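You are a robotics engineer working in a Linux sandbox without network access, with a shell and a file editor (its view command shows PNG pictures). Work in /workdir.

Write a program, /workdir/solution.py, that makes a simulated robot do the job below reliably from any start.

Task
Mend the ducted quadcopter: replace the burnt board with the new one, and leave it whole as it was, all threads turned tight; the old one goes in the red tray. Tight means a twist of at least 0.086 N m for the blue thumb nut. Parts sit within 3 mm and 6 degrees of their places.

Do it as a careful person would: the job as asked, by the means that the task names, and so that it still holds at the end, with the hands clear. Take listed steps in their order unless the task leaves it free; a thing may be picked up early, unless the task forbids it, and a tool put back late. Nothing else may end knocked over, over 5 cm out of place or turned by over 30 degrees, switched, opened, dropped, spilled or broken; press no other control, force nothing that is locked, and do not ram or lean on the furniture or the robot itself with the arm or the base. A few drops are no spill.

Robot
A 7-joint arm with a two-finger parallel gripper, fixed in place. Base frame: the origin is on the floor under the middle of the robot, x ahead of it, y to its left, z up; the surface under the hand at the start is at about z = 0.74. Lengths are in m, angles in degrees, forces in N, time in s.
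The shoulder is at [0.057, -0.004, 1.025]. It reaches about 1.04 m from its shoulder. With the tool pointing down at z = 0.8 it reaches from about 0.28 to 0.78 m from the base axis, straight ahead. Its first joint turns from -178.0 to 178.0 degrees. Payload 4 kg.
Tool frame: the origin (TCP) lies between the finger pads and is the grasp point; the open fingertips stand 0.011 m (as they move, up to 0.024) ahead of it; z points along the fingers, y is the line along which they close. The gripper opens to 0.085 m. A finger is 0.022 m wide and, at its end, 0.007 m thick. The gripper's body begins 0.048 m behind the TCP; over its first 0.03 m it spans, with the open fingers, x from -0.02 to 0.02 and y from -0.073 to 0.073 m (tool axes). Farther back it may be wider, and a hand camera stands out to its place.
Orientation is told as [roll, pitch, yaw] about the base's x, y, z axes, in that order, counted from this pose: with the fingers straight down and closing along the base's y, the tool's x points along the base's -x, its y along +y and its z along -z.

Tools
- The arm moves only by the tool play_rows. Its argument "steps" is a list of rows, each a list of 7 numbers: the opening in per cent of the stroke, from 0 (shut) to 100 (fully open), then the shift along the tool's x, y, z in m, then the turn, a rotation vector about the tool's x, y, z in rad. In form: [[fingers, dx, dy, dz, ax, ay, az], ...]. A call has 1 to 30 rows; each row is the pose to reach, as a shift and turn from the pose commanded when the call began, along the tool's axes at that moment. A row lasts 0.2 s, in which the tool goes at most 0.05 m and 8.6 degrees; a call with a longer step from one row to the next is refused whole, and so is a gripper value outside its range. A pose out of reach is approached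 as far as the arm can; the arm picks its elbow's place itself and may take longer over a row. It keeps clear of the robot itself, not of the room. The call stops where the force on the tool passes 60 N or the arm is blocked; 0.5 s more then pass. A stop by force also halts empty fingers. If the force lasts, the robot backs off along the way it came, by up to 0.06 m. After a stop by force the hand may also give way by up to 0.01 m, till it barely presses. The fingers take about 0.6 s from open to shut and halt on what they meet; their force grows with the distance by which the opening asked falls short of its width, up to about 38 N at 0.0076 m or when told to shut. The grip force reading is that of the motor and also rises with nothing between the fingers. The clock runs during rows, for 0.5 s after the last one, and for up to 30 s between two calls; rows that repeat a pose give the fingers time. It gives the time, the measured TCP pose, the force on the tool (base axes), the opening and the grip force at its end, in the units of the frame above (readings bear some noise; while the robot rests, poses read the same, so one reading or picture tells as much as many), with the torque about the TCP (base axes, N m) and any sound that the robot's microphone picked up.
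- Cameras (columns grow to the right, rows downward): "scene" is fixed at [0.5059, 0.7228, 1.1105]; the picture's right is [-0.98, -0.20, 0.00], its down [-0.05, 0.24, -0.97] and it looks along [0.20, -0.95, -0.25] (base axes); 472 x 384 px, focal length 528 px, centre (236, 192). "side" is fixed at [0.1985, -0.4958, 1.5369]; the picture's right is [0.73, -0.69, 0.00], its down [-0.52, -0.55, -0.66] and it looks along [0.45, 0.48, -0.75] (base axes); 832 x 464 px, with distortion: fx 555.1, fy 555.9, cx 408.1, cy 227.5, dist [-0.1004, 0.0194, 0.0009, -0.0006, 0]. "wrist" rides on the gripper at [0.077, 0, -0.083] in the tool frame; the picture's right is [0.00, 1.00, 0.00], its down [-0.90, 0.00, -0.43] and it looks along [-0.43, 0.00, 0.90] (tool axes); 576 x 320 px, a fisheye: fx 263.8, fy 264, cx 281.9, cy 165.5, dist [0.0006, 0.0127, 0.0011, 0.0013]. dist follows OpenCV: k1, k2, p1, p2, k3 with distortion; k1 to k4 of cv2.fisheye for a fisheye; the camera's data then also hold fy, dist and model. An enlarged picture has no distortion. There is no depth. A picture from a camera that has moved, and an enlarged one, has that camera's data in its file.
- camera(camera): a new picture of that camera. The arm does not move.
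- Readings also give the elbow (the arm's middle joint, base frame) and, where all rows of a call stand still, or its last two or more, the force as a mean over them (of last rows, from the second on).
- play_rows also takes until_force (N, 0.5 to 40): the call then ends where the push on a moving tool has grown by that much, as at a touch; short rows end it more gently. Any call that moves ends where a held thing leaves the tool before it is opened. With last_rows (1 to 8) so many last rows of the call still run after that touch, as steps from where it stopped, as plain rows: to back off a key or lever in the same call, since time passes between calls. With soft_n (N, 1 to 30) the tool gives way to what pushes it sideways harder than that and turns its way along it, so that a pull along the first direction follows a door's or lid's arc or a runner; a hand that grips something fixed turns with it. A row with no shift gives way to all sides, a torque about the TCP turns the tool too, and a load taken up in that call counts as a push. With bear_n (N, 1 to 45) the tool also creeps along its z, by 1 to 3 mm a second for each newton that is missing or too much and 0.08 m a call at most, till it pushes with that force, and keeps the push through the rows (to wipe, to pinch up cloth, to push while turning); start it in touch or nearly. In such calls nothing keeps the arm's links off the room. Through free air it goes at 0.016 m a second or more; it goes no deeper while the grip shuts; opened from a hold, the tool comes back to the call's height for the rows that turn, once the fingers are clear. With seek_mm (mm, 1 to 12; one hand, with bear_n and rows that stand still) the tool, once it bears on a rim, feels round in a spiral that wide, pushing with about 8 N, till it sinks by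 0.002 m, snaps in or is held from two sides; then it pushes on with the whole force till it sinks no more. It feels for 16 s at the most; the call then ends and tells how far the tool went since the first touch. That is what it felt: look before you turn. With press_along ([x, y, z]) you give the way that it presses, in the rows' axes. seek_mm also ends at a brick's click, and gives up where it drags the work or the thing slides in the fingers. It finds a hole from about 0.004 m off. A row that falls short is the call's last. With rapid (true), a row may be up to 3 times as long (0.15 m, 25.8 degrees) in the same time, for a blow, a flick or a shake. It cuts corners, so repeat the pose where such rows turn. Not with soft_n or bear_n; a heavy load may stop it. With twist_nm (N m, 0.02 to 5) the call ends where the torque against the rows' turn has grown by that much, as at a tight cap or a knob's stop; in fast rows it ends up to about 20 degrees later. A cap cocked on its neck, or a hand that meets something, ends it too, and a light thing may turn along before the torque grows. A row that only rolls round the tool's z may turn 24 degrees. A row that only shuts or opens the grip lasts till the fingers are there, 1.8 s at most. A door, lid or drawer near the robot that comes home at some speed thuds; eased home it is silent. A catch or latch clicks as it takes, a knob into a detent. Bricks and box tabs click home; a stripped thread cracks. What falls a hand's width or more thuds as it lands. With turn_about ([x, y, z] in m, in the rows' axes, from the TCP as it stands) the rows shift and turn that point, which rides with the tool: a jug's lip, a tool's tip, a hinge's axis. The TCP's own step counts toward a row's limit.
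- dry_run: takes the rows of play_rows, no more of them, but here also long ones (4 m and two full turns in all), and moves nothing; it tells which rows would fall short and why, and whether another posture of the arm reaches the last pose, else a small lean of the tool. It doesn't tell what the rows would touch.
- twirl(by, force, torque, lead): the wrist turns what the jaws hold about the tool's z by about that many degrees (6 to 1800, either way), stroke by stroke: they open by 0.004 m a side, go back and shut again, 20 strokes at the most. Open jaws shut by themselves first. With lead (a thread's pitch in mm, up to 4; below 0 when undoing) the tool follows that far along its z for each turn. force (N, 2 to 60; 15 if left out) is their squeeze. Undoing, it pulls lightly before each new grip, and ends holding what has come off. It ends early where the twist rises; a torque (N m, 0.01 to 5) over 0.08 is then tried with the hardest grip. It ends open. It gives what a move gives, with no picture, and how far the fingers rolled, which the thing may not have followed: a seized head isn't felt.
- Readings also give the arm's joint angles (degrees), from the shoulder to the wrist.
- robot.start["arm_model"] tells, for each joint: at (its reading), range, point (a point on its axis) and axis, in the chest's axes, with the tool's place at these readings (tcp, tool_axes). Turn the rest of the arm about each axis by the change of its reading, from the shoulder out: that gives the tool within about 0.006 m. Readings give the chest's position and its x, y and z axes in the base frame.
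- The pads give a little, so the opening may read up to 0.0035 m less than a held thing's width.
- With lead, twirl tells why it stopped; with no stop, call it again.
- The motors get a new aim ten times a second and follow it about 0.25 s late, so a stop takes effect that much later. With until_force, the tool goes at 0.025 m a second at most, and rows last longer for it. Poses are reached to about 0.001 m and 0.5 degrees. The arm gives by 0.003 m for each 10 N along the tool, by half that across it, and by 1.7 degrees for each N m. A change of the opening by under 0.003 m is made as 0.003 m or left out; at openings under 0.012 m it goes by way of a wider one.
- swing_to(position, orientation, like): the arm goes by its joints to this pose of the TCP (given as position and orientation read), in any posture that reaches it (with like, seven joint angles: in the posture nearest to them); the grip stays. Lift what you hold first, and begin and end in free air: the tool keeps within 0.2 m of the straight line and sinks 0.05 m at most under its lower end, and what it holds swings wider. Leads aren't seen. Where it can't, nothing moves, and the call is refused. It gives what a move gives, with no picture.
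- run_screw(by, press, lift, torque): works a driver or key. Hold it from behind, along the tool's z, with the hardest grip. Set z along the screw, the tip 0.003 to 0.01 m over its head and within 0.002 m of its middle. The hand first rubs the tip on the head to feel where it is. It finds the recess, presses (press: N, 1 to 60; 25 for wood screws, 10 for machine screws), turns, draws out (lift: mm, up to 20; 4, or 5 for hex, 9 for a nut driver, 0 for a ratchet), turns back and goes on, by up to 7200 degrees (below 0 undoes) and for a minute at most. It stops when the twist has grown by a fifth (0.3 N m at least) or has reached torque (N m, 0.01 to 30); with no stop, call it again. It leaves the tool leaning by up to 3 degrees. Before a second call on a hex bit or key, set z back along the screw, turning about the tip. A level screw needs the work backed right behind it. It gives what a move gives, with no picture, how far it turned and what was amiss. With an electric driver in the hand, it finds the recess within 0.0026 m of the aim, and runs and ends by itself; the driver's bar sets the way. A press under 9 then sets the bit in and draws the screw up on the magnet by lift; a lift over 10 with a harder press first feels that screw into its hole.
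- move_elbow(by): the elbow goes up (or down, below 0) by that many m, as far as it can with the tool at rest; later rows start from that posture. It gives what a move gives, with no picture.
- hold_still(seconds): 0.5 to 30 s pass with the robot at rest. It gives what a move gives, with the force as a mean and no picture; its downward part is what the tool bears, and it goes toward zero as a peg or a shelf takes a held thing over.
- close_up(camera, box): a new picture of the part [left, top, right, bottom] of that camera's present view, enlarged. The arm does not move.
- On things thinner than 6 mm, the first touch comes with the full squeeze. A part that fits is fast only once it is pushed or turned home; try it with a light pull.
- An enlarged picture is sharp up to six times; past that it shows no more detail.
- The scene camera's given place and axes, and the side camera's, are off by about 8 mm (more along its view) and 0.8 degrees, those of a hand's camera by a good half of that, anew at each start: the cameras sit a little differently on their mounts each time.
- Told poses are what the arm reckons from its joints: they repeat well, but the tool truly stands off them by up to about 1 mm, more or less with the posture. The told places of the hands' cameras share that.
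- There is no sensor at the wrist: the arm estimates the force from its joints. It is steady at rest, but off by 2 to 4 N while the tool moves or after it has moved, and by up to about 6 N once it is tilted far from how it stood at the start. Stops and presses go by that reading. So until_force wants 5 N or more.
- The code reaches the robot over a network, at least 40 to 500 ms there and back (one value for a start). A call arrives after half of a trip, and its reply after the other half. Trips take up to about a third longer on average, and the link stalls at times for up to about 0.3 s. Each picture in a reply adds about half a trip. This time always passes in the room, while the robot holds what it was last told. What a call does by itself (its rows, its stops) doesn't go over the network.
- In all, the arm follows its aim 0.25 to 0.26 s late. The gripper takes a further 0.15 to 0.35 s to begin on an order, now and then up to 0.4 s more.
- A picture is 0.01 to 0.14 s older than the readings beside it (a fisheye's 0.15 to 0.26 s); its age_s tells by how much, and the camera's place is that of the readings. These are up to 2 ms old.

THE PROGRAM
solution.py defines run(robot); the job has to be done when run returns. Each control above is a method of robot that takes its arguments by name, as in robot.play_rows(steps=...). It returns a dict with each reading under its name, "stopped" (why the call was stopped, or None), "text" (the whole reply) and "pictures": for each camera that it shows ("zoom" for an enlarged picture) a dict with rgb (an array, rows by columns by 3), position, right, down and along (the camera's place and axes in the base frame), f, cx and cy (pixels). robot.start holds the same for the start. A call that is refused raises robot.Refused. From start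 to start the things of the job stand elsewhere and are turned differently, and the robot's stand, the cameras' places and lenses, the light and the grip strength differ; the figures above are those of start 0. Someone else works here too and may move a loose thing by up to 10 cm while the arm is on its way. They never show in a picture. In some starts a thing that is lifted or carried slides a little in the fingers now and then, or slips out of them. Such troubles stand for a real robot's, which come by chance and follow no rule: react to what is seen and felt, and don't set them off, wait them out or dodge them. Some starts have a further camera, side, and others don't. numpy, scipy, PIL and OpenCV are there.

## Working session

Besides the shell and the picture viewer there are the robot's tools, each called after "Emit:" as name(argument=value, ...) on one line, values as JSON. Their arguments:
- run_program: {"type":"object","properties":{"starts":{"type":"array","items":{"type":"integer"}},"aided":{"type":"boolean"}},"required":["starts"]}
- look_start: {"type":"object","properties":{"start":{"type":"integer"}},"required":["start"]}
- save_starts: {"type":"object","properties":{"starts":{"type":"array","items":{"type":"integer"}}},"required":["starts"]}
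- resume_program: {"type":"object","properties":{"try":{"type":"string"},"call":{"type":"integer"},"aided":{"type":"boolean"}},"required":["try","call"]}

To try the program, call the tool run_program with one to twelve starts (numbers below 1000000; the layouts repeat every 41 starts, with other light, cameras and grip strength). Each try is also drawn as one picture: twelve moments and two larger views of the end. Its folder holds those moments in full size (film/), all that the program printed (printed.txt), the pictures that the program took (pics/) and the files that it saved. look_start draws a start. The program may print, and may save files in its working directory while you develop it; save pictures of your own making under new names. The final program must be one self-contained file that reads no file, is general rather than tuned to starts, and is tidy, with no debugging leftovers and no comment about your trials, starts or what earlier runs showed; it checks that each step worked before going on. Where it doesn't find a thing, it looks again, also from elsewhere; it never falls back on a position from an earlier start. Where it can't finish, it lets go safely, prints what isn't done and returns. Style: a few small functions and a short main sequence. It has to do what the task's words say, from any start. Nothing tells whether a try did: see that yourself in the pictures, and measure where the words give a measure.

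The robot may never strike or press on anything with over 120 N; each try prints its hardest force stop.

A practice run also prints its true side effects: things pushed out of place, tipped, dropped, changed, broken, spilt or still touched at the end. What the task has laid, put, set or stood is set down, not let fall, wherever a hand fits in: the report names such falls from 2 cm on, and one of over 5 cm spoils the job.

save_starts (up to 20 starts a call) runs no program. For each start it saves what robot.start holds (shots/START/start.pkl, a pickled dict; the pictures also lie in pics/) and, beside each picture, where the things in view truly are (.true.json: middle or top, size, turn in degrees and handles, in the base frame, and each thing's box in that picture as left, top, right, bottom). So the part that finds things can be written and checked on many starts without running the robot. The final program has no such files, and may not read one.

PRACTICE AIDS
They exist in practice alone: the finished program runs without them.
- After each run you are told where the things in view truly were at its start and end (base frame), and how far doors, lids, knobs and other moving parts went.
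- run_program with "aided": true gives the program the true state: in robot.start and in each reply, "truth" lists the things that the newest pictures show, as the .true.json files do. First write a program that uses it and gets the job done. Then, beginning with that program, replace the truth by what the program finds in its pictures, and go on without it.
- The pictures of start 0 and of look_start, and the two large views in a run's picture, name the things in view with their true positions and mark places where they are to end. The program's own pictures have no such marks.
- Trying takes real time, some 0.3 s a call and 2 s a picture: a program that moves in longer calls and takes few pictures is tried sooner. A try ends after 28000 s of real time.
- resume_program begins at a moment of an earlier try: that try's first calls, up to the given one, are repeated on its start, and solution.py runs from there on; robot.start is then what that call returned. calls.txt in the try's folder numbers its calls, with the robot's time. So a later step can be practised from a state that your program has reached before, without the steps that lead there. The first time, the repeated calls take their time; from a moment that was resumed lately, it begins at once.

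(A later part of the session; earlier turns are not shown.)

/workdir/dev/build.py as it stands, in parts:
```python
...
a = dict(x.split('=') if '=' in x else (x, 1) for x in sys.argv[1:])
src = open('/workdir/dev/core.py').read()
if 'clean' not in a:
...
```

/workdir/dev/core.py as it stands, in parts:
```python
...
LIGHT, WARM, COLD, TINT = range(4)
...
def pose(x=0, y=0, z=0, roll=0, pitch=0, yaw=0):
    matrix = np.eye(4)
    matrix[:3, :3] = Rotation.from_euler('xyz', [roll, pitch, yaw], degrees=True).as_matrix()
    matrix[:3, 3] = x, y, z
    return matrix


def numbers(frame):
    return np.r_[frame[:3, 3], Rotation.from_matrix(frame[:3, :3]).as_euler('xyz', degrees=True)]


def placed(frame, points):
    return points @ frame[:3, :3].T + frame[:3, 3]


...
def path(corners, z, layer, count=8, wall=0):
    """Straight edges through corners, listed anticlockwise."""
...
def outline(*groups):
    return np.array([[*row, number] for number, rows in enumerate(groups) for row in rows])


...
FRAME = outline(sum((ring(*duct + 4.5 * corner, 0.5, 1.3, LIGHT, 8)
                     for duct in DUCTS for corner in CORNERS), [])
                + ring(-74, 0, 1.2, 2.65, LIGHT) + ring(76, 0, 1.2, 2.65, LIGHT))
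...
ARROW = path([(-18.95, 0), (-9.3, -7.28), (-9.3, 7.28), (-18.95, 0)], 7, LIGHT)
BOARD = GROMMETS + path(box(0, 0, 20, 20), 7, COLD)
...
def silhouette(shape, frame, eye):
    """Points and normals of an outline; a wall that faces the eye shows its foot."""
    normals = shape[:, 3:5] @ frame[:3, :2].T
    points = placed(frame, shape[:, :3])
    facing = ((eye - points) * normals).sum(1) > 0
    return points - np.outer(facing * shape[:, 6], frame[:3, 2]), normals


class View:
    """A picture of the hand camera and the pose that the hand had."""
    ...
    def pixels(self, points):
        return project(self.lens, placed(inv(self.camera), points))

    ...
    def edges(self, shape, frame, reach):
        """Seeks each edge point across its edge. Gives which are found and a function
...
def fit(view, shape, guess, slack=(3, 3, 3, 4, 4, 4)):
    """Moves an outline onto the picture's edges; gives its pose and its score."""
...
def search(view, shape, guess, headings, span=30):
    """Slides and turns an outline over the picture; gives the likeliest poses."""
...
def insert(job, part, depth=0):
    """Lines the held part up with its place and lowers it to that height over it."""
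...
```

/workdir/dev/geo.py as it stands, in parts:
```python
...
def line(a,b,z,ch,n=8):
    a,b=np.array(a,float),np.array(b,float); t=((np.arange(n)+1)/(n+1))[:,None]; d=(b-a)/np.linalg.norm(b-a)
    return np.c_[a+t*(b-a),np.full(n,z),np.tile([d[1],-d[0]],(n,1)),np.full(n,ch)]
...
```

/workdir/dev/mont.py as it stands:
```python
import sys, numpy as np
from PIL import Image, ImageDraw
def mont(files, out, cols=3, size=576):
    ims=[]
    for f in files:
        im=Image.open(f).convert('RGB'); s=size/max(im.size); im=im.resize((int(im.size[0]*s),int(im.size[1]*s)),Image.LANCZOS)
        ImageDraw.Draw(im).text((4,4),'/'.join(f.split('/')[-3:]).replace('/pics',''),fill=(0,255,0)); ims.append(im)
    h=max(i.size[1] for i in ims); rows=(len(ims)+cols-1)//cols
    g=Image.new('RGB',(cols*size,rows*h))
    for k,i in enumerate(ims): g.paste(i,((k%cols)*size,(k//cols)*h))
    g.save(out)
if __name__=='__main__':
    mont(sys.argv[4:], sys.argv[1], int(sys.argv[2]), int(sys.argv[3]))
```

```bash
cd /workdir; cut -c1-200 runs/009_start0/printed.txt | head -90; ls runs/009_start0 | tr '\n' ' '; python3 dev/mont.py /tmp/m.png 5 380 runs/009_start0/o*.jpg
```

```text
===== get_bearings after call 0 cpu 0
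  #1 t9 swing_to {'position': [0.49838057277738035, 0.040209509796692265, 1.04], 'orientation': [0.0, 15.000000000000009, -175.38734860645386], 'like': [4.612651393546164, 25, 0, 80, 0, 75, 0]} -> [ 4
  #2 t10 play_rows {'n': 1, 'g': 85} -> [ 498.2   41.  1041.     0.1  -14.7    4.3] F[0.8, 0.6, 1.4] w85.1 j7 -6
    fit v4 n126 q0.41 [0.42] res0.132 at [663.95 -67.68 791.32  -1.56  -5.4  178.35] moved [ 1.86 -2.51  4.52 -1.56 -5.4  -1.66]
    fit v4 n126 q0.35 [0.31] res0.266 at [ 664.62  -62.56  788.32    1.     -3.77 -175.54] moved [ 0.02 -1.64  1.52  1.   -3.77 -1.55]
    fit v4 n126 q0.40 [0.38] res0.169 at [ 665.37  -65.57  789.7     3.2     2.   -177.18] moved [ 0.41 -0.64  2.9   3.2   2.   -0.19]
    fit v4 n126 q0.36 [0.36] res0.096 at [656.77 -64.42 800.27   0.44   6.1   -1.67] moved [-4.04  5.77 13.47  0.44  6.1  -1.69]
   canopy NOT seen  {'centre': [0.663, -0.065, 0.802], 'yaw': -90.0, 'tilt': 0, 'foot_top_z': [0.787, 0.817]}
  #5 t13 play_rows {'n': 9, 'g': 85} -> [ 410.2  284.5 1038.2   -0.3  -14.9   34.8] F[1.7, 0.0, -1.3] w85.1 j7 -15
    fit v7 n126 q0.29 [0.29] res0.283 at [ 866.24 -122.83  784.85   -4.63    0.99  -19.36] moved [ 3.47 -1.91 -1.95 -4.63  0.99 -0.75]
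    fit v7 n126 q0.23 [0.23] res0.491 at [ 845.21 -107.89  789.94    2.55   -2.07  -13.83] moved [-5.    1.73  3.14  2.55 -2.07  1.78]
    fit v7 n126 q0.24 [0.24] res0.492 at [ 863.02 -120.7   786.21    0.27   -0.12  -19.39] moved [-0.58 -0.   -0.59  0.27 -0.12  2.23]
    fit v7 n126 q0.25 [0.25] res0.467 at [ 848.59 -111.11  787.17    2.99   -2.25  -13.83] moved [-1.34  1.54  0.37  2.99 -2.25 -1.21]
   canopy NOT seen  {'centre': [0.663, -0.065, 0.802], 'yaw': -90.0, 'tilt': 0, 'foot_top_z': [0.787, 0.817]}
    fit v8 n126 q0.40 [0.4] res0.164 at [668.78 -78.29 788.53   7.88  -1.01 179.37] moved [ 1.62 -1.79  1.73  7.88 -1.01 -2.6 ]
    fit v8 n126 q0.32 [0.33] res0.282 at [ 669.1   -75.77  787.53    2.17    3.89 -166.73] moved [ 0.3  -0.32  0.73  2.17  3.89  2.3 ]
    fit v8 n126 q0.37 [0.36] res0.164 at [ 664.57  -67.32  796.85    1.05   -2.28 -176.58] moved [  4.84 -12.17  10.05   1.05  -2.28  -1.55]
    fit v8 n126 q0.37 [0.36] res0.219 at [ 663.66  -64.25  798.76   -1.58   -2.31 -173.18] moved [  4.82 -14.59  11.96  -1.58  -2.31  -1.16]
   canopy NOT seen  {'centre': [0.663, -0.065, 0.802], 'yaw': -90.0, 'tilt': 0, 'foot_top_z': [0.787, 0.817]}
  #9 t20 play_rows {'n': 18, 'g': 85} -> [ 454.  -214.4 1039.5    0.4  -15.   -25.1] F[2.4, 2.7, 0.9] w85.1 j7 5
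    fit v11 n126 q0.20 [0.21] res0.417 at [808.56 157.83 786.79   1.07  -0.15  58.24] moved [ 0.29  1.02 -0.01  1.07 -0.15 -1.66]
    fit v11 n126 q0.22 [0.22] res0.683 at [809.9  156.73 787.2   -1.97   0.27  59.08] moved [-0.24 -2.07  0.4  -1.97  0.27  2.19]
    fit v11 n126 q0.21 [0.21] res0.557 at [835.83 170.83 785.57   5.47  -3.2   82.97] moved [-1.38  1.33 -1.23  5.47 -3.2  -0.92]
    fit v11 n126 q0.10 [0.1] res0.511 at [ 846.97  194.37  788.91    3.34    0.72 -129.21] moved [-0.29  5.39  2.11  3.34  0.72 -6.1 ]
   canopy NOT seen  {'centre': [0.663, -0.065, 0.802], 'yaw': -90.0, 'tilt': 0, 'foot_top_z': [0.787, 0.817]}
    fit v12 n126 q0.56 [0.56] res0.105 at [ 660.64  -66.97  800.51   -4.05   -6.4  -177.09] moved [ 7.42  6.06 13.71 -4.05 -6.4   5.03]
    fit v12 n126 q0.32 [0.31] res0.222 at [665.76 -68.55 791.12  10.48   2.07 171.34] moved [ 0.18  2.42  4.32 10.48  2.07 -0.55]
    fit v12 n126 q0.58 [0.58] res0.138 at [ 656.08  -71.23  808.71   -7.09  -10.53 -174.64] moved [ 11.35   9.87  21.91  -7.09 -10.53   4.47]
    fit v12 n126 q0.40 [0.4] res0.105 at [ 663.28  -65.22  794.13   -6.11   -4.59 -179.41] moved [ 3.89  1.38  7.33 -6.11 -4.59  5.71]
   canopy seen [ 656.08  -71.23  808.71   -7.09  -10.53 -174.64] {'centre': [0.663, -0.065, 0.802], 'yaw': -90.0, 'tilt': 0, 'foot_top_z': [0.787, 0.817]}
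    fit v13 n160 q0.34 [0.34] res0.165 at [ 659.84  -67.85  803.52   -7.89   -8.57 -174.58] moved [-4.94 -2.45 -4.7  -0.78  1.94  0.3 ]
  #14 t28 play_rows {'n': 22, 'g': 85} -> [ 338.   371.2 1037.4    0.1  -14.7   47.8] F[4.1, -0.2, 0.8] w85.1 j7 -18
  #15 t30 play_rows {'n': 5, 'g': 85} -> [ 214.4  451.9 1039.9   -0.2  -14.9   64.6] F[3.8, 1.0, 1.5] w85.1 j7 -23
    fit v17 n126 q0.29 [0.29] res0.638 at [833.36 209.75 786.75   2.78   1.76 -46.28] moved [-0.6  -0.45 -0.05  2.78  1.76  1.11]
    fit v17 n126 q0.29 [0.3] res0.197 at [826.61 205.36 785.39  10.35  -1.25 -38.28] moved [ 0.38 -2.68 -1.41 10.35 -1.25  3.12]
    fit v17 n126 q0.28 [0.28] res0.196 at [827.03 203.78 787.62   3.75   1.6  -37.3 ] moved [ 1.09 -1.49  0.82  3.75  1.6   1.09]
    fit v17 n126 q0.29 [0.29] res0.170 at [827.4  204.89 784.76   9.32  -1.44 -38.25] moved [ 0.67 -5.97 -2.04  9.32 -1.44  6.14]
   canopy NOT seen  {'centre': [0.663, -0.065, 0.802], 'yaw': -90.0, 'tilt': 0, 'foot_top_z': [0.787, 0.817]}
    fit v18 n126 q0.41 [0.4] res0.188 at [ 681.58  -88.86  790.22   -4.63    1.11 -175.39] moved [ 3.21 -5.44  3.42 -4.63  1.11  3.52]
    fit v18 n126 q0.51 [0.51] res0.441 at [674.32 -91.41 788.62  -6.2    1.78  -2.56] moved [-1.52  2.86  1.82 -6.2   1.78 -3.66]
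    fit v18 n126 q0.39 [0.43] res0.166 at [ 685.3   -93.94  787.26   -3.59    1.58 -174.69] moved [ 1.5  -1.41  0.46 -3.59  1.58  1.21]
    fit v18 n126 q0.42 [0.43] res0.298 at [672.46 -88.85 789.97  -4.81   1.71  -2.44] moved [-3.58  4.27  3.17 -4.81  1.71 -0.54]
   canopy seen [674.32 -91.41 788.62  -6.2    1.78  -2.56] {'centre': [0.663, -0.065, 0.802], 'yaw': -90.0, 'tilt': 0, 'foot_top_z': [0.787, 0.817]}
    fit v19 n160 q0.23 [0.23] res0.176 at [672.29 -86.8  790.46  -4.63   0.74  -1.4 ] moved [-2.29  4.29  2.24  1.53 -1.16  1.04]
  #20 t38 play_rows {'n': 22, 'g': 85} -> [ 490.2  -92.9 1038.6    0.1  -14.9  -10.7] F[2.6, 0.4, 3.7] w85.1 j7 0
  #21 t41 play_rows {'n': 13, 'g': 85} -> [ 282.1 -411.3 1040.5    0.2  -15.   -55.6] F[1.4, 0.3, 1.3] w85.1 j7 12
    fit v23 n126 q0.00 [0.0] res0.000 at [ 237.97 -651.72  786.8     0.      0.      0.1 ] moved [ 0.  0.  0.  0.  0. -0.]
    fit v23 n126 q0.01 [0.01] res0.001 at [ 253.1  -641.72  786.78   -0.01    0.04  -89.62] moved [-0.    0.13 -0.02 -0.01  0.04  0.28]
    fit v23 n126 q0.01 [0.01] res0.001 at [ 253.23 -619.72  786.76    0.01   -0.06   90.52] moved [ 0.   -0.26 -0.04  0.01 -0.06  0.42]
    fit v23 n126 q0.01 [0.01] res0.020 at [ 236.31 -639.76  786.9    -0.05   -0.08    2.82] moved [-0.67  0.    0.1  -0.05 -0.08 -0.27]
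   canopy NOT seen  {'centre': [0.663, -0.065, 0.802], 'yaw': -90.0, 'tilt': 0, 'foot_top_z': [0.787, 0.817]}
    fit v24 n126 q0.49 [0.49] res0.137 at [ 672.99  -53.21  788.89   -6.17   -0.93 -179.56] moved [ 2.89  1.87  2.09 -6.17 -0.93  1.58]
    fit v24 n126 q0.40 [0.41] res0.154 at [668.58 -52.57 788.49   7.82  -0.39  -1.  ] moved [-1.31 -1.19  1.69  7.82 -0.39  0.13]
    fit v24 n126 q0.37 [0.45] res0.178 at [670.82 -58.33 792.46  -4.9   -0.23 178.37] moved [ 5.58  7.35  5.66 -4.9  -0.23  2.5 ]
    fit v24 n126 q0.33 [0.33] res0.287 at [675.48 -55.45 787.49   1.55   0.93 170.25] moved [0.43 0.12 0.69 1.55 0.93 0.39]
   canopy NOT seen  {'centre': [0.663, -0.065, 0.802], 'yaw': -90.0, 'tilt': 0, 'foot_top_z': [0.787, 0.817]}
    fit v25 n126 q0.00 [0.0] res0.000 at [ 254.59 -494.96  786.8     0.      0.    -90.7 ] moved [ 0. -0.  0.  0.  0. -0.]
    fit v25 n126 q0.01 [0.01] res0.001 at [ 253.39 -509.95  786.83   -0.01   -0.03   89.5 ] moved [-0.    0.2   0.03 -0.01 -0.03  0.21]
    fit v25 n126 q0.02 [0.02] res0.013 at [ 237.47 -484.95  786.82   -0.01    0.01  179.35] moved [ 0.11  0.    0.02 -0.01  0.01  0.05]
    fit v25 n126 q0.00 [0.0] res0.000 at [ 249.59 -496.96  786.8     0.      0.    -84.7 ] moved [0. 0. 0. 0. 0. 0.]
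   canopy NOT seen  {'centre': [0.663, -0.065, 0.802], 'yaw': -90.0, 'tilt': 0, 'foot_top_z': [0.787, 0.817]}
  #26 t48 play_rows {'n': 22, 'g': 85} -> [ 472.3  166.4 1037.9   -0.1  -14.7   19.4] F[2.1, -0.1, 0.6] w85.1 j7 -10
  #27 t53 play_rows {'n': 22, 'g': 85} -> [ -38.2  498.8 1040.1   -0.4  -15.    94.3] F[2.9, 1.4, 1.4] w85.1 j7 -29
  #28 t55 play_rows {'n': 3, 'g': 85} -> [-125.9  483.2 1040.3    0.1  -15.   104.6] F[2.7, 2.0, 0.0] w85.1 j7 -30
  #30 t60 play_rows {'n': 22, 'g': 85} -> [ 438.7  241.4 1038.     0.5  -14.8   29. ] F[3.2, 0.8, 1.0] w85.1 j7 -11
  #31 t65 play_rows {'n': 22, 'g': 85} -> [ 350.3 -353.7 1040.6    0.2  -15.3  -45.2] F[2.3, -0.4, 2.6] w85.1 j7 10
  #32 t69 play_rows {'n': 15, 'g': 85} -> [ -46.8 -497.6 1040.6   -0.1  -14.9  -95.2] F[2.5, 1.0, 0.5] w85.1 j7 19
    fit v34 n126 q0.21 [0.21] res0.507 at [ 543.5  -333.04  788.03   -5.08    1.66   76.79] moved [ 1.05 -1.4   1.23 -5.08  1.66  2.08]
    fit v34 n126 q0.31 [0.3] res0.062 at [ 553.82 -359.12  781.26    0.21    0.94  178.93] moved [-8.95 -0.61 -5.54  0.21  0.94 -0.78]
    fit v34 n126 q0.31 [0.31] res0.102 at [ 543.22 -361.53  787.24    0.84    1.2     2.25] moved [-0.64 -1.85  0.44  0.84  1.2   2.53]
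    fit v34 n126 q0.22 [0.23] res0.059 at [ 565.94 -326.44  776.28  -15.12   -1.3    75.6 ] moved [ 13.48 -20.89 -10.52 -15.12  -1.3    3.89]
   canopy NOT seen  {'centre': [0.663, -0.065, 0.802], 'yaw': -90.0, 'tilt': 0, 'foot_top_z': [0.787, 0.817]}
get_bearings: the quadcopter is nowhere to be seen
  #35 t72 play_rows {'n': 4, 'g': 85} -> [ -45.8 -497.2 1040.4   -0.2  -15.   -95.2] F[2.5, 0.5, 0.5] w85.1 j7 19
  #36 t73 play_rows {'n': 1, 'g': 85} -> [ -45.8 -497.2 1040.4   -0.2  -15.   -95.2] F[2.5, 0.6, 0.5] w85.1 j7 19
  #37 t75 swing_to {'position': [-0.045863750891601274, -0.49789207299790694, 1.0399999999999998], 'orientation': [-1.2722218725854067e-14, 14.999999999999996, 84.73700319303408], 'like': [-95.2629968
  #38 t76 play_rows {'n': 1, 'g': 85} -> [ -46.  -497.2 1039.5    0.3  -14.8  -95.4] F[1.7, 0.7, 0.9] w85.1 j7 12
    fit v40 n126 q0.22 [0.22] res0.051 at [ 551.14 -361.1   788.02   -0.49   -0.72   89.92] moved [-0.5  -0.83  1.22 -0.49 -0.72  3.23]
    fit v40 n126 q0.16 [0.16] res0.106 at [ 550.99 -360.46  786.37    0.32   -0.11   90.34] moved [ 0.09  0.34 -0.43  0.32 -0.11  0.65]
    fit v40 n126 q0.22 [0.23] res0.438 at [ 540.15 -333.68  786.82   -2.91    1.24   74.84] moved [ 1.06 -0.56  0.02 -2.91  1.24  0.15]
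    fit v40 n126 q0.28 [0.28] res0.082 at [ 536.33 -314.89  790.03    1.12    1.46    0.27] moved [-5.85 -2.67  3.23  1.12  1.46  3.58]
   canopy NOT seen  {'centre': [0.663, -0.065, 0.802], 'yaw': -90.0, 'tilt': 0, 'foot_top_z': [0.787, 0.817]}
  #41 t80 play_rows {'n': 9, 'g': 85} -> [ 208.8 -455.  1039.6   -0.1  -14.9  -65.2] F[1.7, 1.0, 1.6] w85.1 j7 8
    fit v43 n126 q0.48 [0.48] res0.186 at [678.62 -48.46 787.12   2.02   0.68 176.37] moved [ 0.39  0.03  0.32  2.02  0.68 -2.6 ]
    fit v43 n126 q0.48 [0.48] res0.198 at [679.32 -47.99 786.75   1.95   0.93 176.02] moved [-0.28 -0.46 -0.05  1.95  0.93  0.05]
    fit v43 n126 q0.44 [0.44] res0.307 at [653.33 -71.66 803.33  -3.67   1.01   0.91] moved [-20.28 -22.59  16.53  -3.67   1.01   1.94]
    fit v43 n126 q0.37 [0.37] res0.245 at [666.56 -58.62 793.88   1.01   0.51  -3.34] moved [-6.79 -9.68  7.08  1.01  0.51  0.69]
   canopy NOT seen  {'centre': [0.663, -0.065, 0.802], 'yaw': -90.0, 'tilt': 0, 'foot_top_z': [0.787, 0.817]}
    fit v44 n126 q0.00 [0.0] res0.000 at [ 246.28 -671.64  786.8     0.      0.    -91.3 ] moved [0. 0. 0. 0. 0. 0.]
    fit v44 n126 q0.00 [0.0] res0.000 at [ 233.28 -669.64  786.8     0.      0.    -76.3 ] moved [ 0. -0.  0.  0.  0. -0.]
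calls.txt film film.png o004.jpg o007.jpg o008.jpg o011.jpg o012.jpg o013.jpg o017.jpg o018.jpg o019.jpg o023.jpg o024.jpg o025.jpg o034.jpg o040.jpg o043.jpg o044.jpg o047.jpg o051.jpg o052.jpg o053.jpg o061.jpg o062.jpg o065.jpg o066.jpg o068.jpg o072.jpg o074.jpg o076.jpg o078.jpg pics printed.txt solution.py state_get_bearings.pkl v003.pkl v004.pkl v006.pkl v007.pkl v008.pkl v010.pkl v011.pkl v012.pkl v013.pkl v016.pkl v017.pkl v018.pkl v019.pkl v022.pkl v023.pkl v024.pkl v025.pkl v029.pkl v033.pkl v034.pkl v039.pkl v040.pkl v042.pkl v043.pkl v044.pkl v046.pkl v047.pkl v050.pkl v051.pkl v052.pkl v053.pkl v056.pkl v060.pkl v061.pkl v062.pkl v064.pkl v065.pkl v066.pkl v067.pkl v068.pkl v070.pkl v072.pkl v074.pkl v076.pkl v078.pkl 
```

View /tmp/m.png

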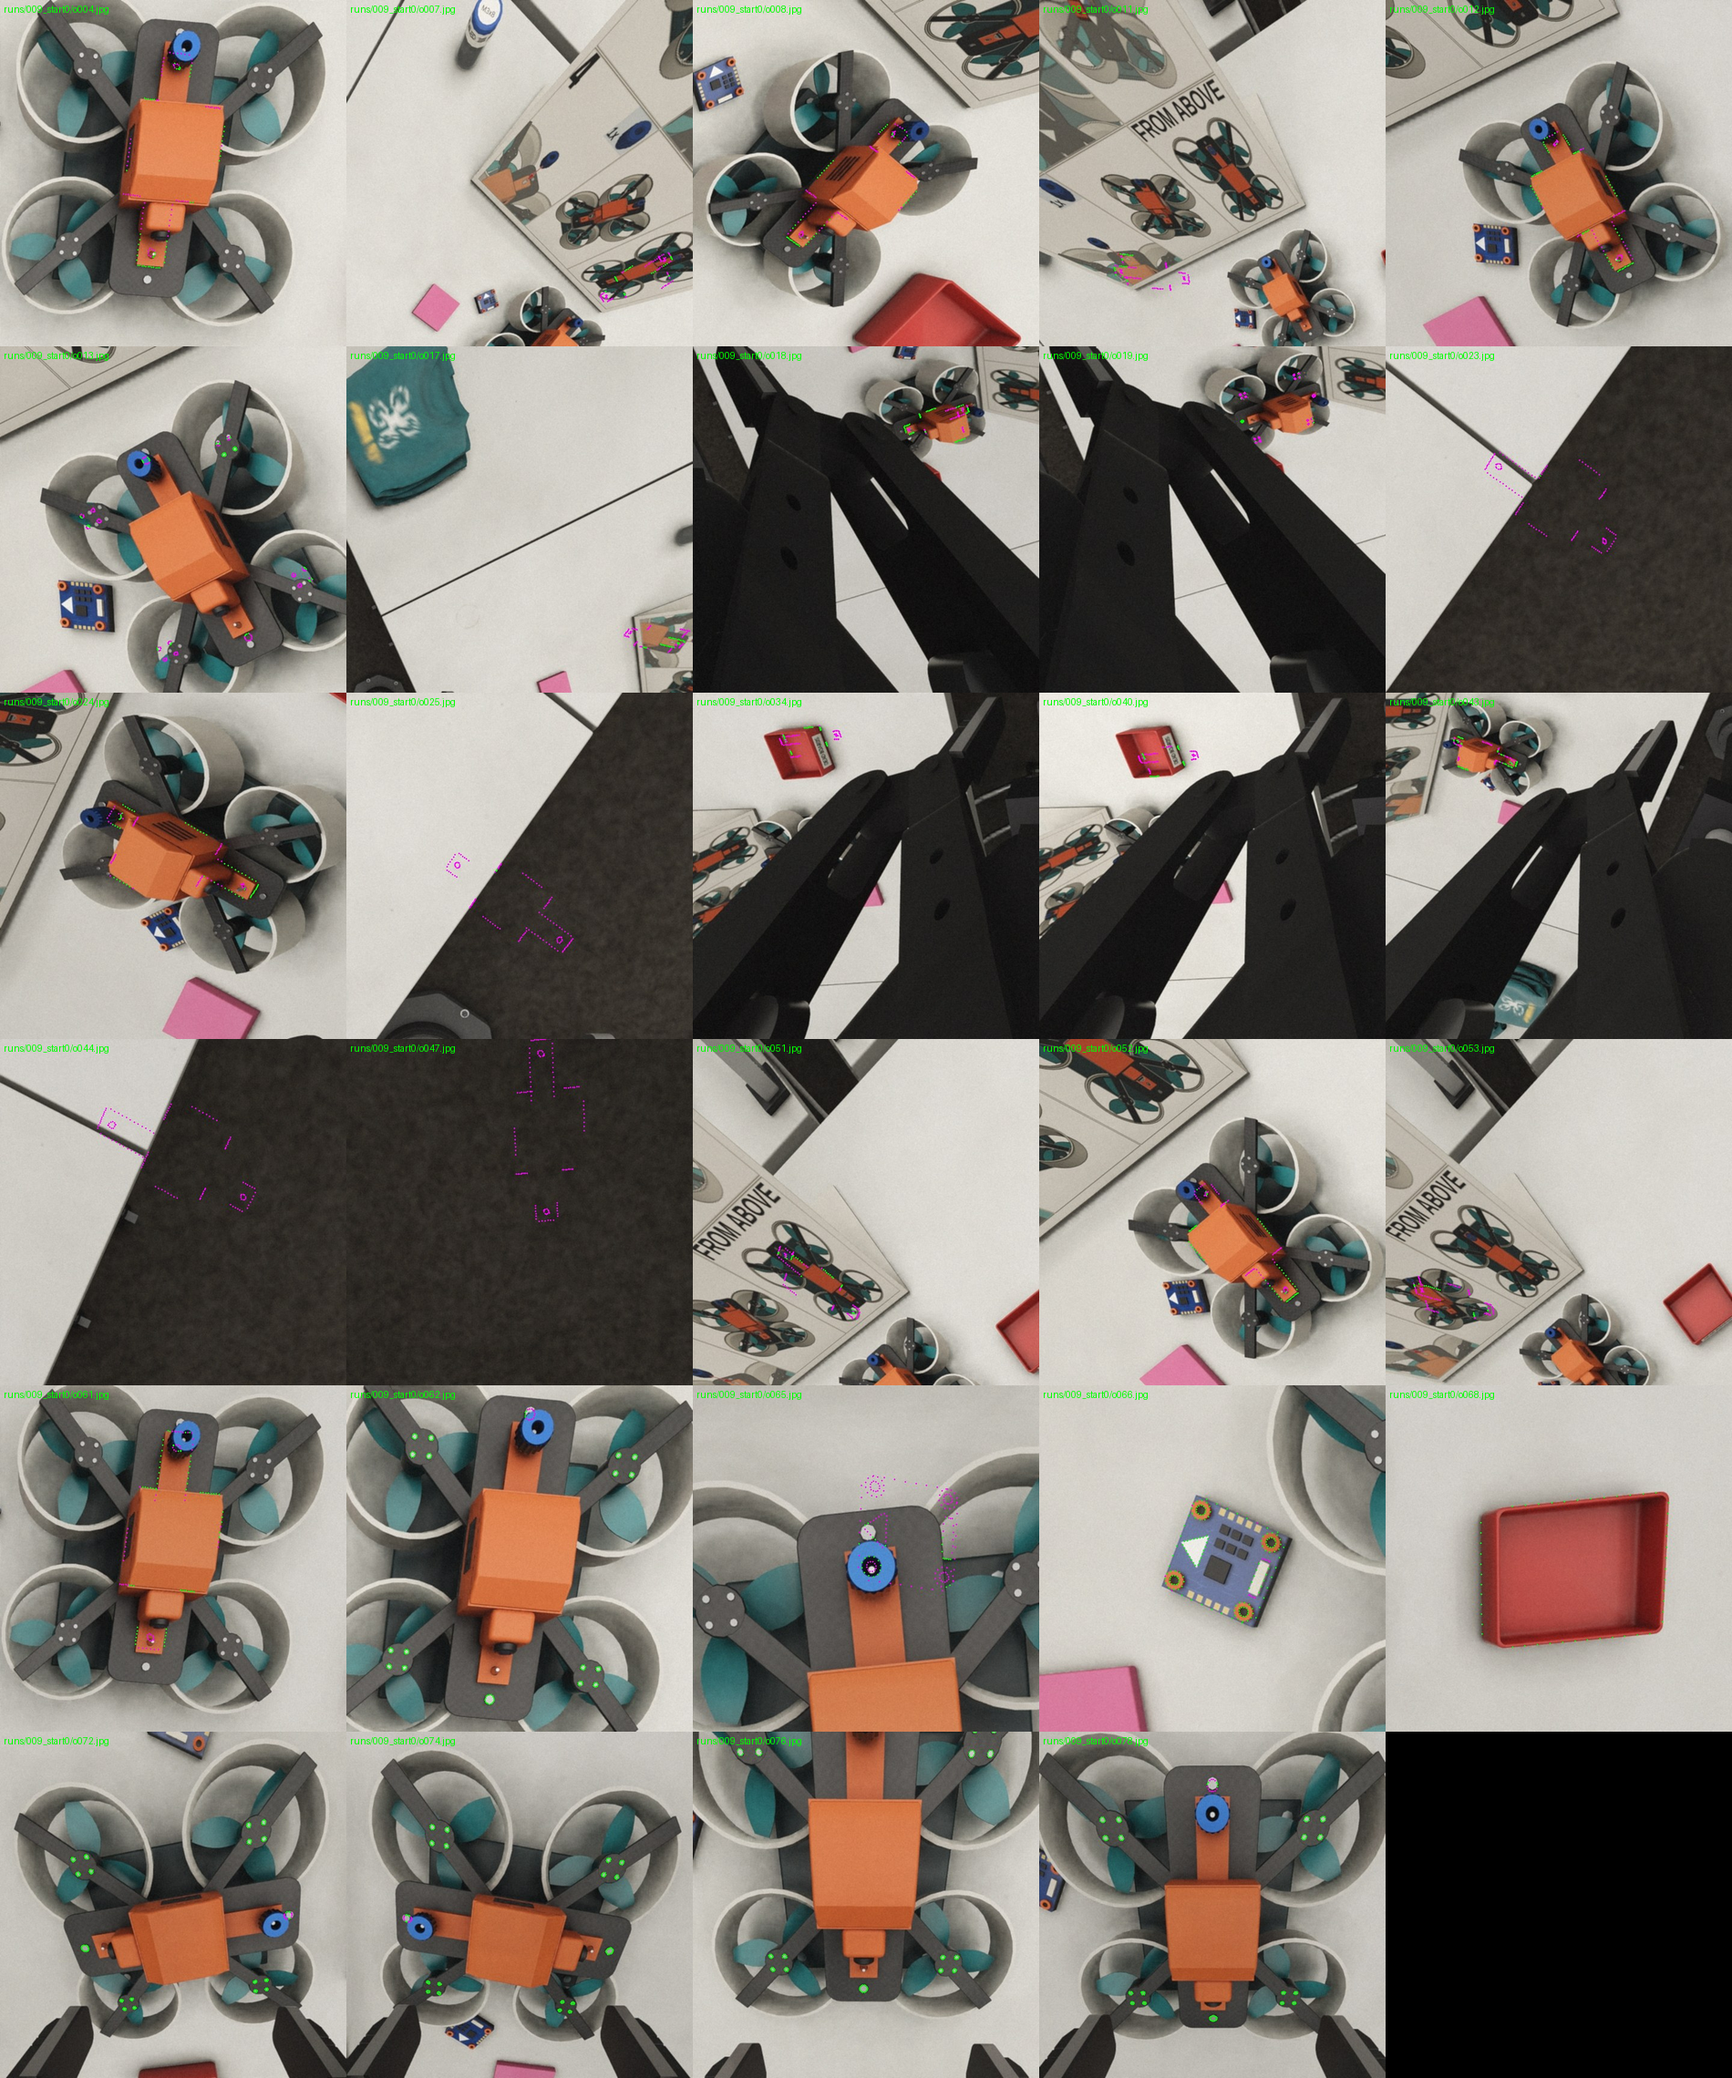

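```bash
cd /workdir; cat > dev/off.py <<'E'
import sys, glob, pickle, json; sys.path.insert(0,'/workdir/dev')
from core import *
import core
from PIL import Image
np.set_printoptions(precision=2, suppress=True, linewidth=170)
def load(f):
    d=pickle.load(open(f,'rb')); v=View(dict(d['picture'],rgb=cv2.imdecode(d['jpg'],1)),d['hand'],d['mount']); v.truth=d['truth']; v.drone=d['drone']; v.file=f; return v
def loadpng(f):
    d=json.load(open(f[:-4]+'.json')); d['rgb']=np.array(Image.open(f).convert('RGB'))
    T=pose(*1000*np.array(d['position'])); T[:3,:3]=Rotation.from_matrix(np.c_[d['right'],d['down'],d['along']]).as_matrix()
    v=View(d,T,np.eye(4)); v.file=f; return v
def overlay(v,shape,T,name=None,k=2,reach=0.6):
    im=cv2.resize(v.lens['rgb'],None,fx=k,fy=k); found,_=v.edges(shape,T,reach)
    for p,o in zip(v.pixels(silhouette(shape,T,v.camera[:3,3])[0]),found):
        if abs(p).max()<5000: cv2.circle(im,tuple(int(round(x)) for x in (p+.5)*k-.5),2,(0,255,0) if o else (255,0,255),-1)
    if name: Image.fromarray(im).save(name)
    return im
class FakeRobot:
    start=pickle.load(open('/workdir/shots/0/start.pkl','rb'))
E
cat > /tmp/g.py <<'E'
import sys; sys.path.insert(0,'dev')
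from off import *
V=[load(f'runs/009_start0/v{i:03d}.pkl') for i in (72,74,76,78,61,62)]
F=[]
for v in V:
    g=pose(660,-65,787); f,q=max((fit(v,FRAME,s) for s in search(v,FRAME,g,range(-3,4),20)),key=lambda f:f[1]); F.append(f); print(q,numbers(f))
P=dict(rear=71,front=-65,w=9,b1=25.5,b0=-25.5,bw=25.5,bz=20,rw=24,rz=30,hw=12,hz=20,h0=-44,r0=-13,r1=13)
def can(p):
    w=p['w']
    return outline(path([(30,-w),(52,-w)],3,TINT,8,wall=3)+path([(52,w),(30,w)],3,TINT,8,wall=3)+path([(p['rear'],-w),(p['rear'],w)],3,TINT,8,wall=3)
      +path([(-50,w),(p['front'],w),(p['front'],-w),(-50,-w)],3,TINT,6,wall=3)
      +path([(p['b1'],-25),(p['b1'],-12)],p['bz'],TINT,wall=p['bz'])+path([(p['b1'],12),(p['b1'],25)],p['bz'],TINT,wall=p['bz'])
      +path([(p['b0'],25),(p['b0'],15)],p['bz'],TINT,wall=p['bz'])+path([(p['b0'],-15),(p['b0'],-25)],p['bz'],TINT,wall=p['bz'])
      +path([(-10,-p['rw']),(10,-p['rw'])],p['rz'],TINT,wall=30)+path([(10,p['rw']),(-10,p['rw'])],p['rz'],TINT,wall=30))
ims=[overlay(v,can(P),f) for v,f in zip(V,F)]
for i,im in enumerate(ims): Image.fromarray(im).save(f'/tmp/c{i}.png')
# rectified views at several heights
v,f=V[3],F[3]
out=[]
for v,f in ((V[3],F[3]),(V[0],F[0]),(V[1],F[1])):
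  row=[]
  for z in (3,20,30):
    xs=np.arange(-75,75,.25); ys=np.arange(-35,35,.25)
    g=np.stack(np.broadcast_arrays(xs[None,:],ys[:,None],z),-1)
    im=cv2.remap(v.lens['rgb'],v.pixels(placed(f,g)).astype(np.float32),None,cv2.INTER_LINEAR)
    for x in range(-70,71,10): cv2.line(im,(int((x+75)*4),0),(int((x+75)*4),280),(0,255,0) if x else (255,255,0),1)
    for y in range(-30,31,10): cv2.line(im,(0,int((y+35)*4)),(600,int((y+35)*4)),(0,255,0),1)
    row.append(im)
  out.append(np.hstack(row))
Image.fromarray(np.vstack(out)).save('/tmp/r.png')
E
python3 /tmp/g.py; python3 dev/mont.py /tmp/m.png 3 640 /tmp/c[0-5].png
```

```text
0.49375 [664.91 -71.76 783.95  -1.05  -0.18   0.07]
0.45625 [663.36 -67.25 783.49   0.52   0.02  -0.05]
0.41875 [658.2  -60.37 783.6   -0.09   1.07   0.  ]
0.49375 [663.2  -69.96 784.31  -0.17   0.38   0.15]
0.925 [658.64 -65.47 796.73  -0.22   0.62   0.07]
0.79375 [658.43 -65.46 796.86  -0.18   0.72   0.06]
```

View /tmp/r.png

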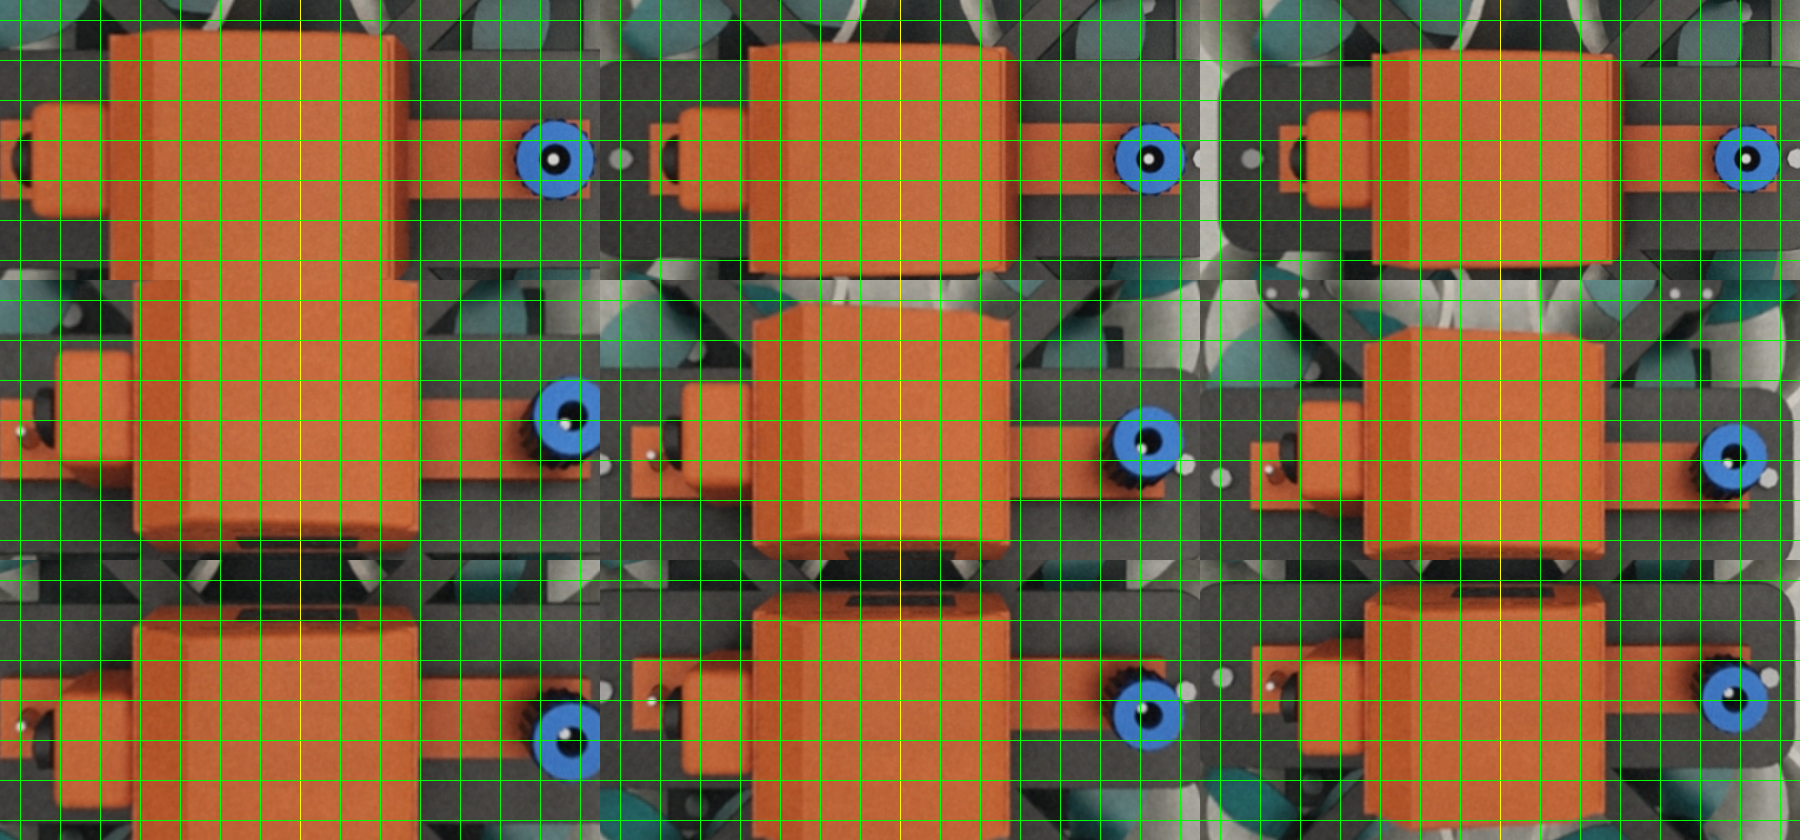

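```bash
cd /workdir; sed -i 's/g=pose(660,-65,787)/g=pose(659,-65,797)/' /tmp/g.py; python3 /tmp/g.py
```

```text
0.9375 [661.16 -62.29 797.47  -0.66   0.01   0.01]
0.9375 [659.88 -67.66 797.14   0.59   0.17   0.01]
0.725 [662.96 -65.05 796.93  -0.07   0.61   0.07]
0.93125 [662.99 -65.26 797.46  -0.15   0.55   0.13]
0.925 [658.64 -65.46 796.74  -0.22   0.62   0.08]
0.925 [658.45 -65.47 796.84  -0.24   0.62   0.07]
```

View /tmp/r.png

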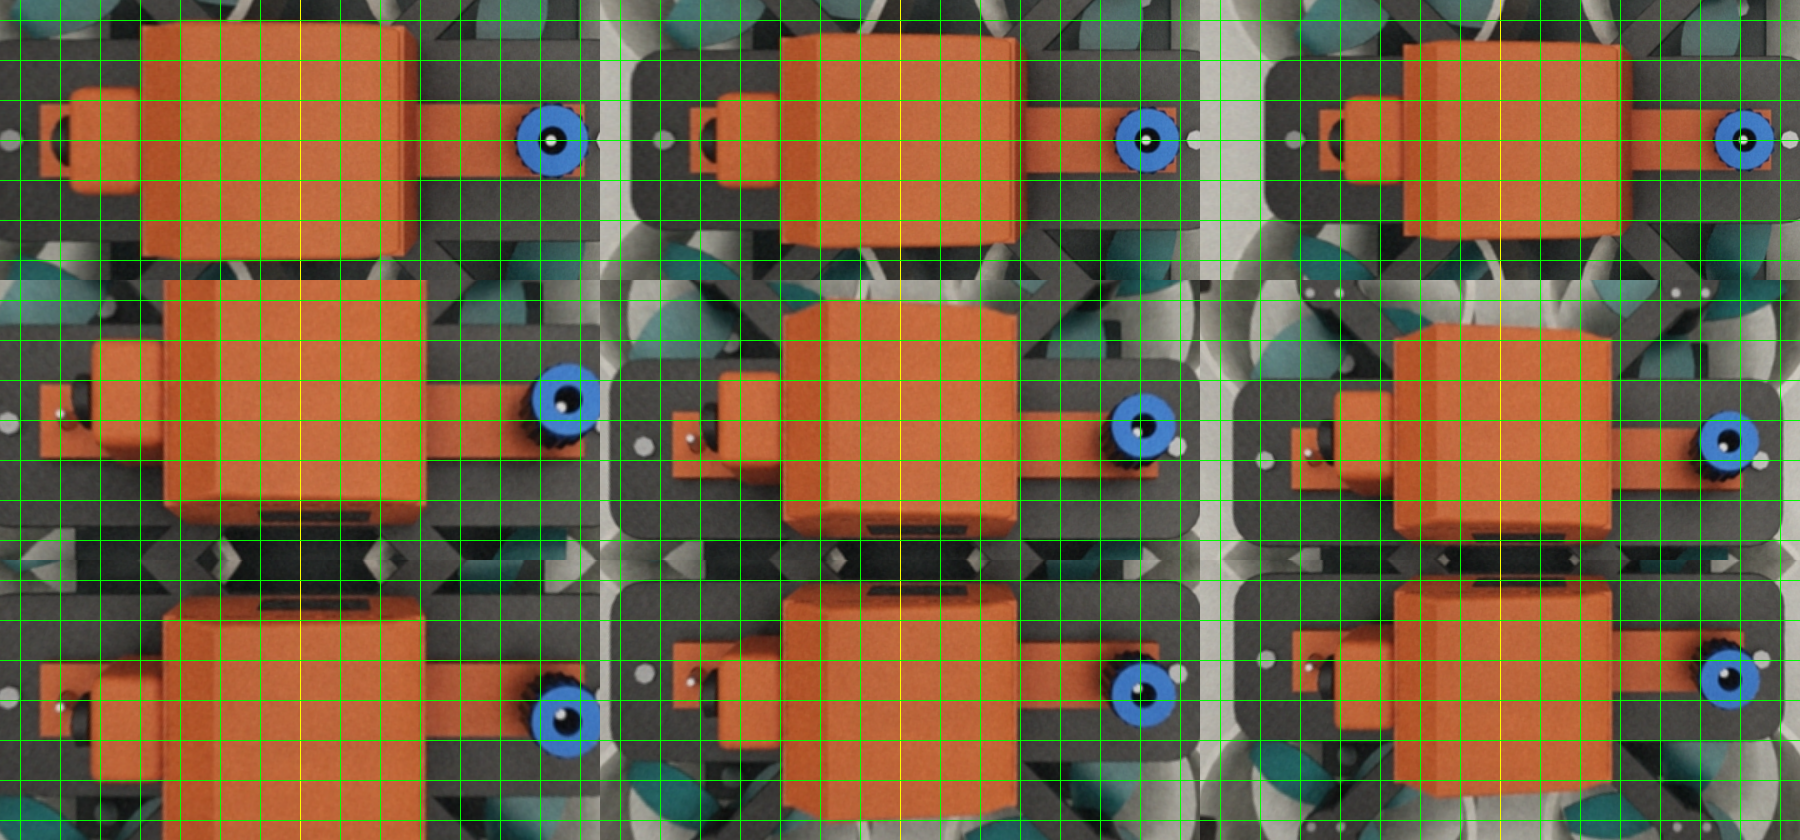

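```bash
cd /workdir; cat > /tmp/g2.py <<'E'
import sys; sys.path.insert(0,'dev')
from off import *
V=[load(f'runs/009_start0/v{i:03d}.pkl') for i in (72,74,76,78,62,13,52)]
F=[]
for v in V:
    g=pose(659,-65,797); f,q=max((fit(v,FRAME,s) for s in search(v,FRAME,g,range(-3,4),20)),key=lambda f:f[1]); F.append(f); print(q,numbers(f))
def slope(a,b,za,zb,wall):
    r=np.array(path([a,b],0,TINT,10)); r[:,2]=np.linspace(za,zb,12)[1:-1]; r[:,6]=r[:,2]*wall; return r.tolist()
P=dict(rear=71,front=-65,w=9,b1=29.5,b0=-29.5,bz=20,rw=24.5,za=30,zb=27.5,hw=11.5,hz=19,bw=25.5)
def can(p,wall=0):
    w=p['w']
    return outline(path([(32,-w),(52,-w)],3,TINT,8,wall=3)+path([(52,w),(32,w)],3,TINT,8,wall=3)+path([(p['rear'],-w),(p['rear'],w)],3,TINT,8,wall=3)
      +path([(-50,w),(p['front'],w),(p['front'],-w),(-50,-w)],3,TINT,6,wall=3),
      path([(p['b1'],-25),(p['b1'],-12)],p['bz'],TINT,wall=p['bz'])+path([(p['b1'],12),(p['b1'],25)],p['bz'],TINT,wall=p['bz'])
      +path([(p['b0'],25),(p['b0'],15)],p['bz'],TINT,wall=p['bz'])+path([(p['b0'],-15),(p['b0'],-25)],p['bz'],TINT,wall=p['bz']),
      slope((-15,-p['rw']),(17,-p['rw']),p['za'],p['zb'],wall)+slope((17,p['rw']),(-15,p['rw']),p['zb'],p['za'],wall),
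      path([(-32,p['hw']),(-44,p['hw'])],p['hz'],TINT,6,wall=wall*(p['hz']-3))+path([(-44,-p['hw']),(-32,-p['hw'])],p['hz'],TINT,6,wall=wall*(p['hz']-3)))
keys=list(P); x=np.array([P[k] for k in keys],float)
for reach in (2,1.2,0.8,0.6):
    S=can(dict(zip(keys,x))); obs=[]
    for v,f in zip(V,F):
        pts,n=silhouette(S,f,v.camera[:3,3]); found,m=v.edges(S,f,reach); r0=np.zeros(len(S)); r0[found]=m(f)
        J=[]
        at=v.pixels(pts); along=v.pixels(pts+.1*np.cross(f[:3,2],n))-at; ac=along[:,::-1]*[1,-1]/norm(along,axis=1,keepdims=True); ac*=np.sign(((v.pixels(pts+.1*n)-at)*ac).sum(1))[:,None]; px=np.median(.1/norm(along,axis=1))
        for i in range(len(x)):
            y=x.copy(); y[i]+=.01; p2,_=silhouette(can(dict(zip(keys,y))),f,v.camera[:3,3]); J.append(((v.pixels(p2)-at)*ac).sum(1)*px/.01)
        obs.append((r0[found],np.array(J).T[found]))
    r=np.concatenate([o[0] for o in obs]); J=np.vstack([o[1] for o in obs])
    s=least_squares(lambda d:np.r_[r+J@d,.05*d],np.zeros(len(x)),loss='cauchy',f_scale=reach/4); x+=s.x; print(len(r),np.median(abs(s.fun)),dict(zip(keys,x.round(2))))
for i,(v,f) in enumerate(zip(V,F)): overlay(v,can(dict(zip(keys,x)),1),f,f'/tmp/c{i}.png')
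v=load('runs/009_start0/v066.pkl'); S=outline(BOARD,ARROW)
f,q=max((fit(v,S,s) for s in search(v,S,pose(686,71,750),range(0,360,5))),key=lambda f:f[1]); print(q,numbers(f))
out=[]
for z in (7,9):
    xs=np.arange(-25,25,.08); g=np.stack(np.broadcast_arrays(xs[None,:],xs[:,None],z),-1)
    im=cv2.remap(v.lens['rgb'],v.pixels(placed(f,g)).astype(np.float32),None,cv2.INTER_LINEAR)
    for x in range(-20,21,5): cv2.line(im,(int((x+25)/.08),0),(int((x+25)/.08),625),(0,255,0),1); cv2.line(im,(0,int((x+25)/.08)),(625,int((x+25)/.08)),(0,255,0),1)
    Image.fromarray(im).save(f'/tmp/c{z}.png')
E
python3 /tmp/g2.py; python3 dev/mont.py /tmp/m.png 3 600 /tmp/c[0135679].png
```

```text
0.9375 [661.16 -62.29 797.47  -0.66   0.01   0.01]
0.9375 [659.88 -67.66 797.14   0.59   0.17   0.01]
0.725 [662.96 -65.05 796.93  -0.07   0.61   0.07]
0.93125 [662.99 -65.26 797.46  -0.15   0.55   0.13]
0.925 [658.45 -65.47 796.84  -0.24   0.62   0.07]
0.93125 [658.44 -65.04 796.53   0.11   0.57   0.04]
0.94375 [657.99 -64.65 795.27   0.06   0.69  -0.03]
561 0.12211208101110171 {'rear': np.float64(71.25), 'front': np.float64(-65.35), 'w': np.float64(9.29), 'b1': np.float64(29.02), 'b0': np.float64(-29.12), 'bz': np.float64(22.27), 'rw': np.float64(25.63), 'za': np.float64(28.3), 'zb': np.float64(25.69), 'hw': np.float64(12.31), 'hz': np.float64(20.23), 'bw': np.float64(25.5)}
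560 0.10745133279627256 {'rear': np.float64(71.24), 'front': np.float64(-65.36), 'w': np.float64(9.29), 'b1': np.float64(29.0), 'b0': np.float64(-29.07), 'bz': np.float64(22.48), 'rw': np.float64(25.66), 'za': np.float64(28.14), 'zb': np.float64(25.84), 'hw': np.float64(12.27), 'hz': np.float64(20.34), 'bw': np.float64(25.5)}
557 0.10289786568038839 {'rear': np.float64(71.22), 'front': np.float64(-65.36), 'w': np.float64(9.28), 'b1': np.float64(28.99), 'b0': np.float64(-29.07), 'bz': np.float64(22.47), 'rw': np.float64(25.66), 'za': np.float64(28.12), 'zb': np.float64(25.91), 'hw': np.float64(12.23), 'hz': np.float64(20.41), 'bw': np.float64(25.5)}
554 0.10025351679379535 {'rear': np.float64(71.21), 'front': np.float64(-65.36), 'w': np.float64(9.27), 'b1': np.float64(28.98), 'b0': np.float64(-29.06), 'bz': np.float64(22.46), 'rw': np.float64(25.66), 'za': np.float64(28.14), 'zb': np.float64(25.96), 'hw': np.float64(12.21), 'hz': np.float64(20.45), 'bw': np.float64(25.5)}
0.9765625 [ 683.02   70.95  751.06   -0.7    -0.16 -120.39]
```

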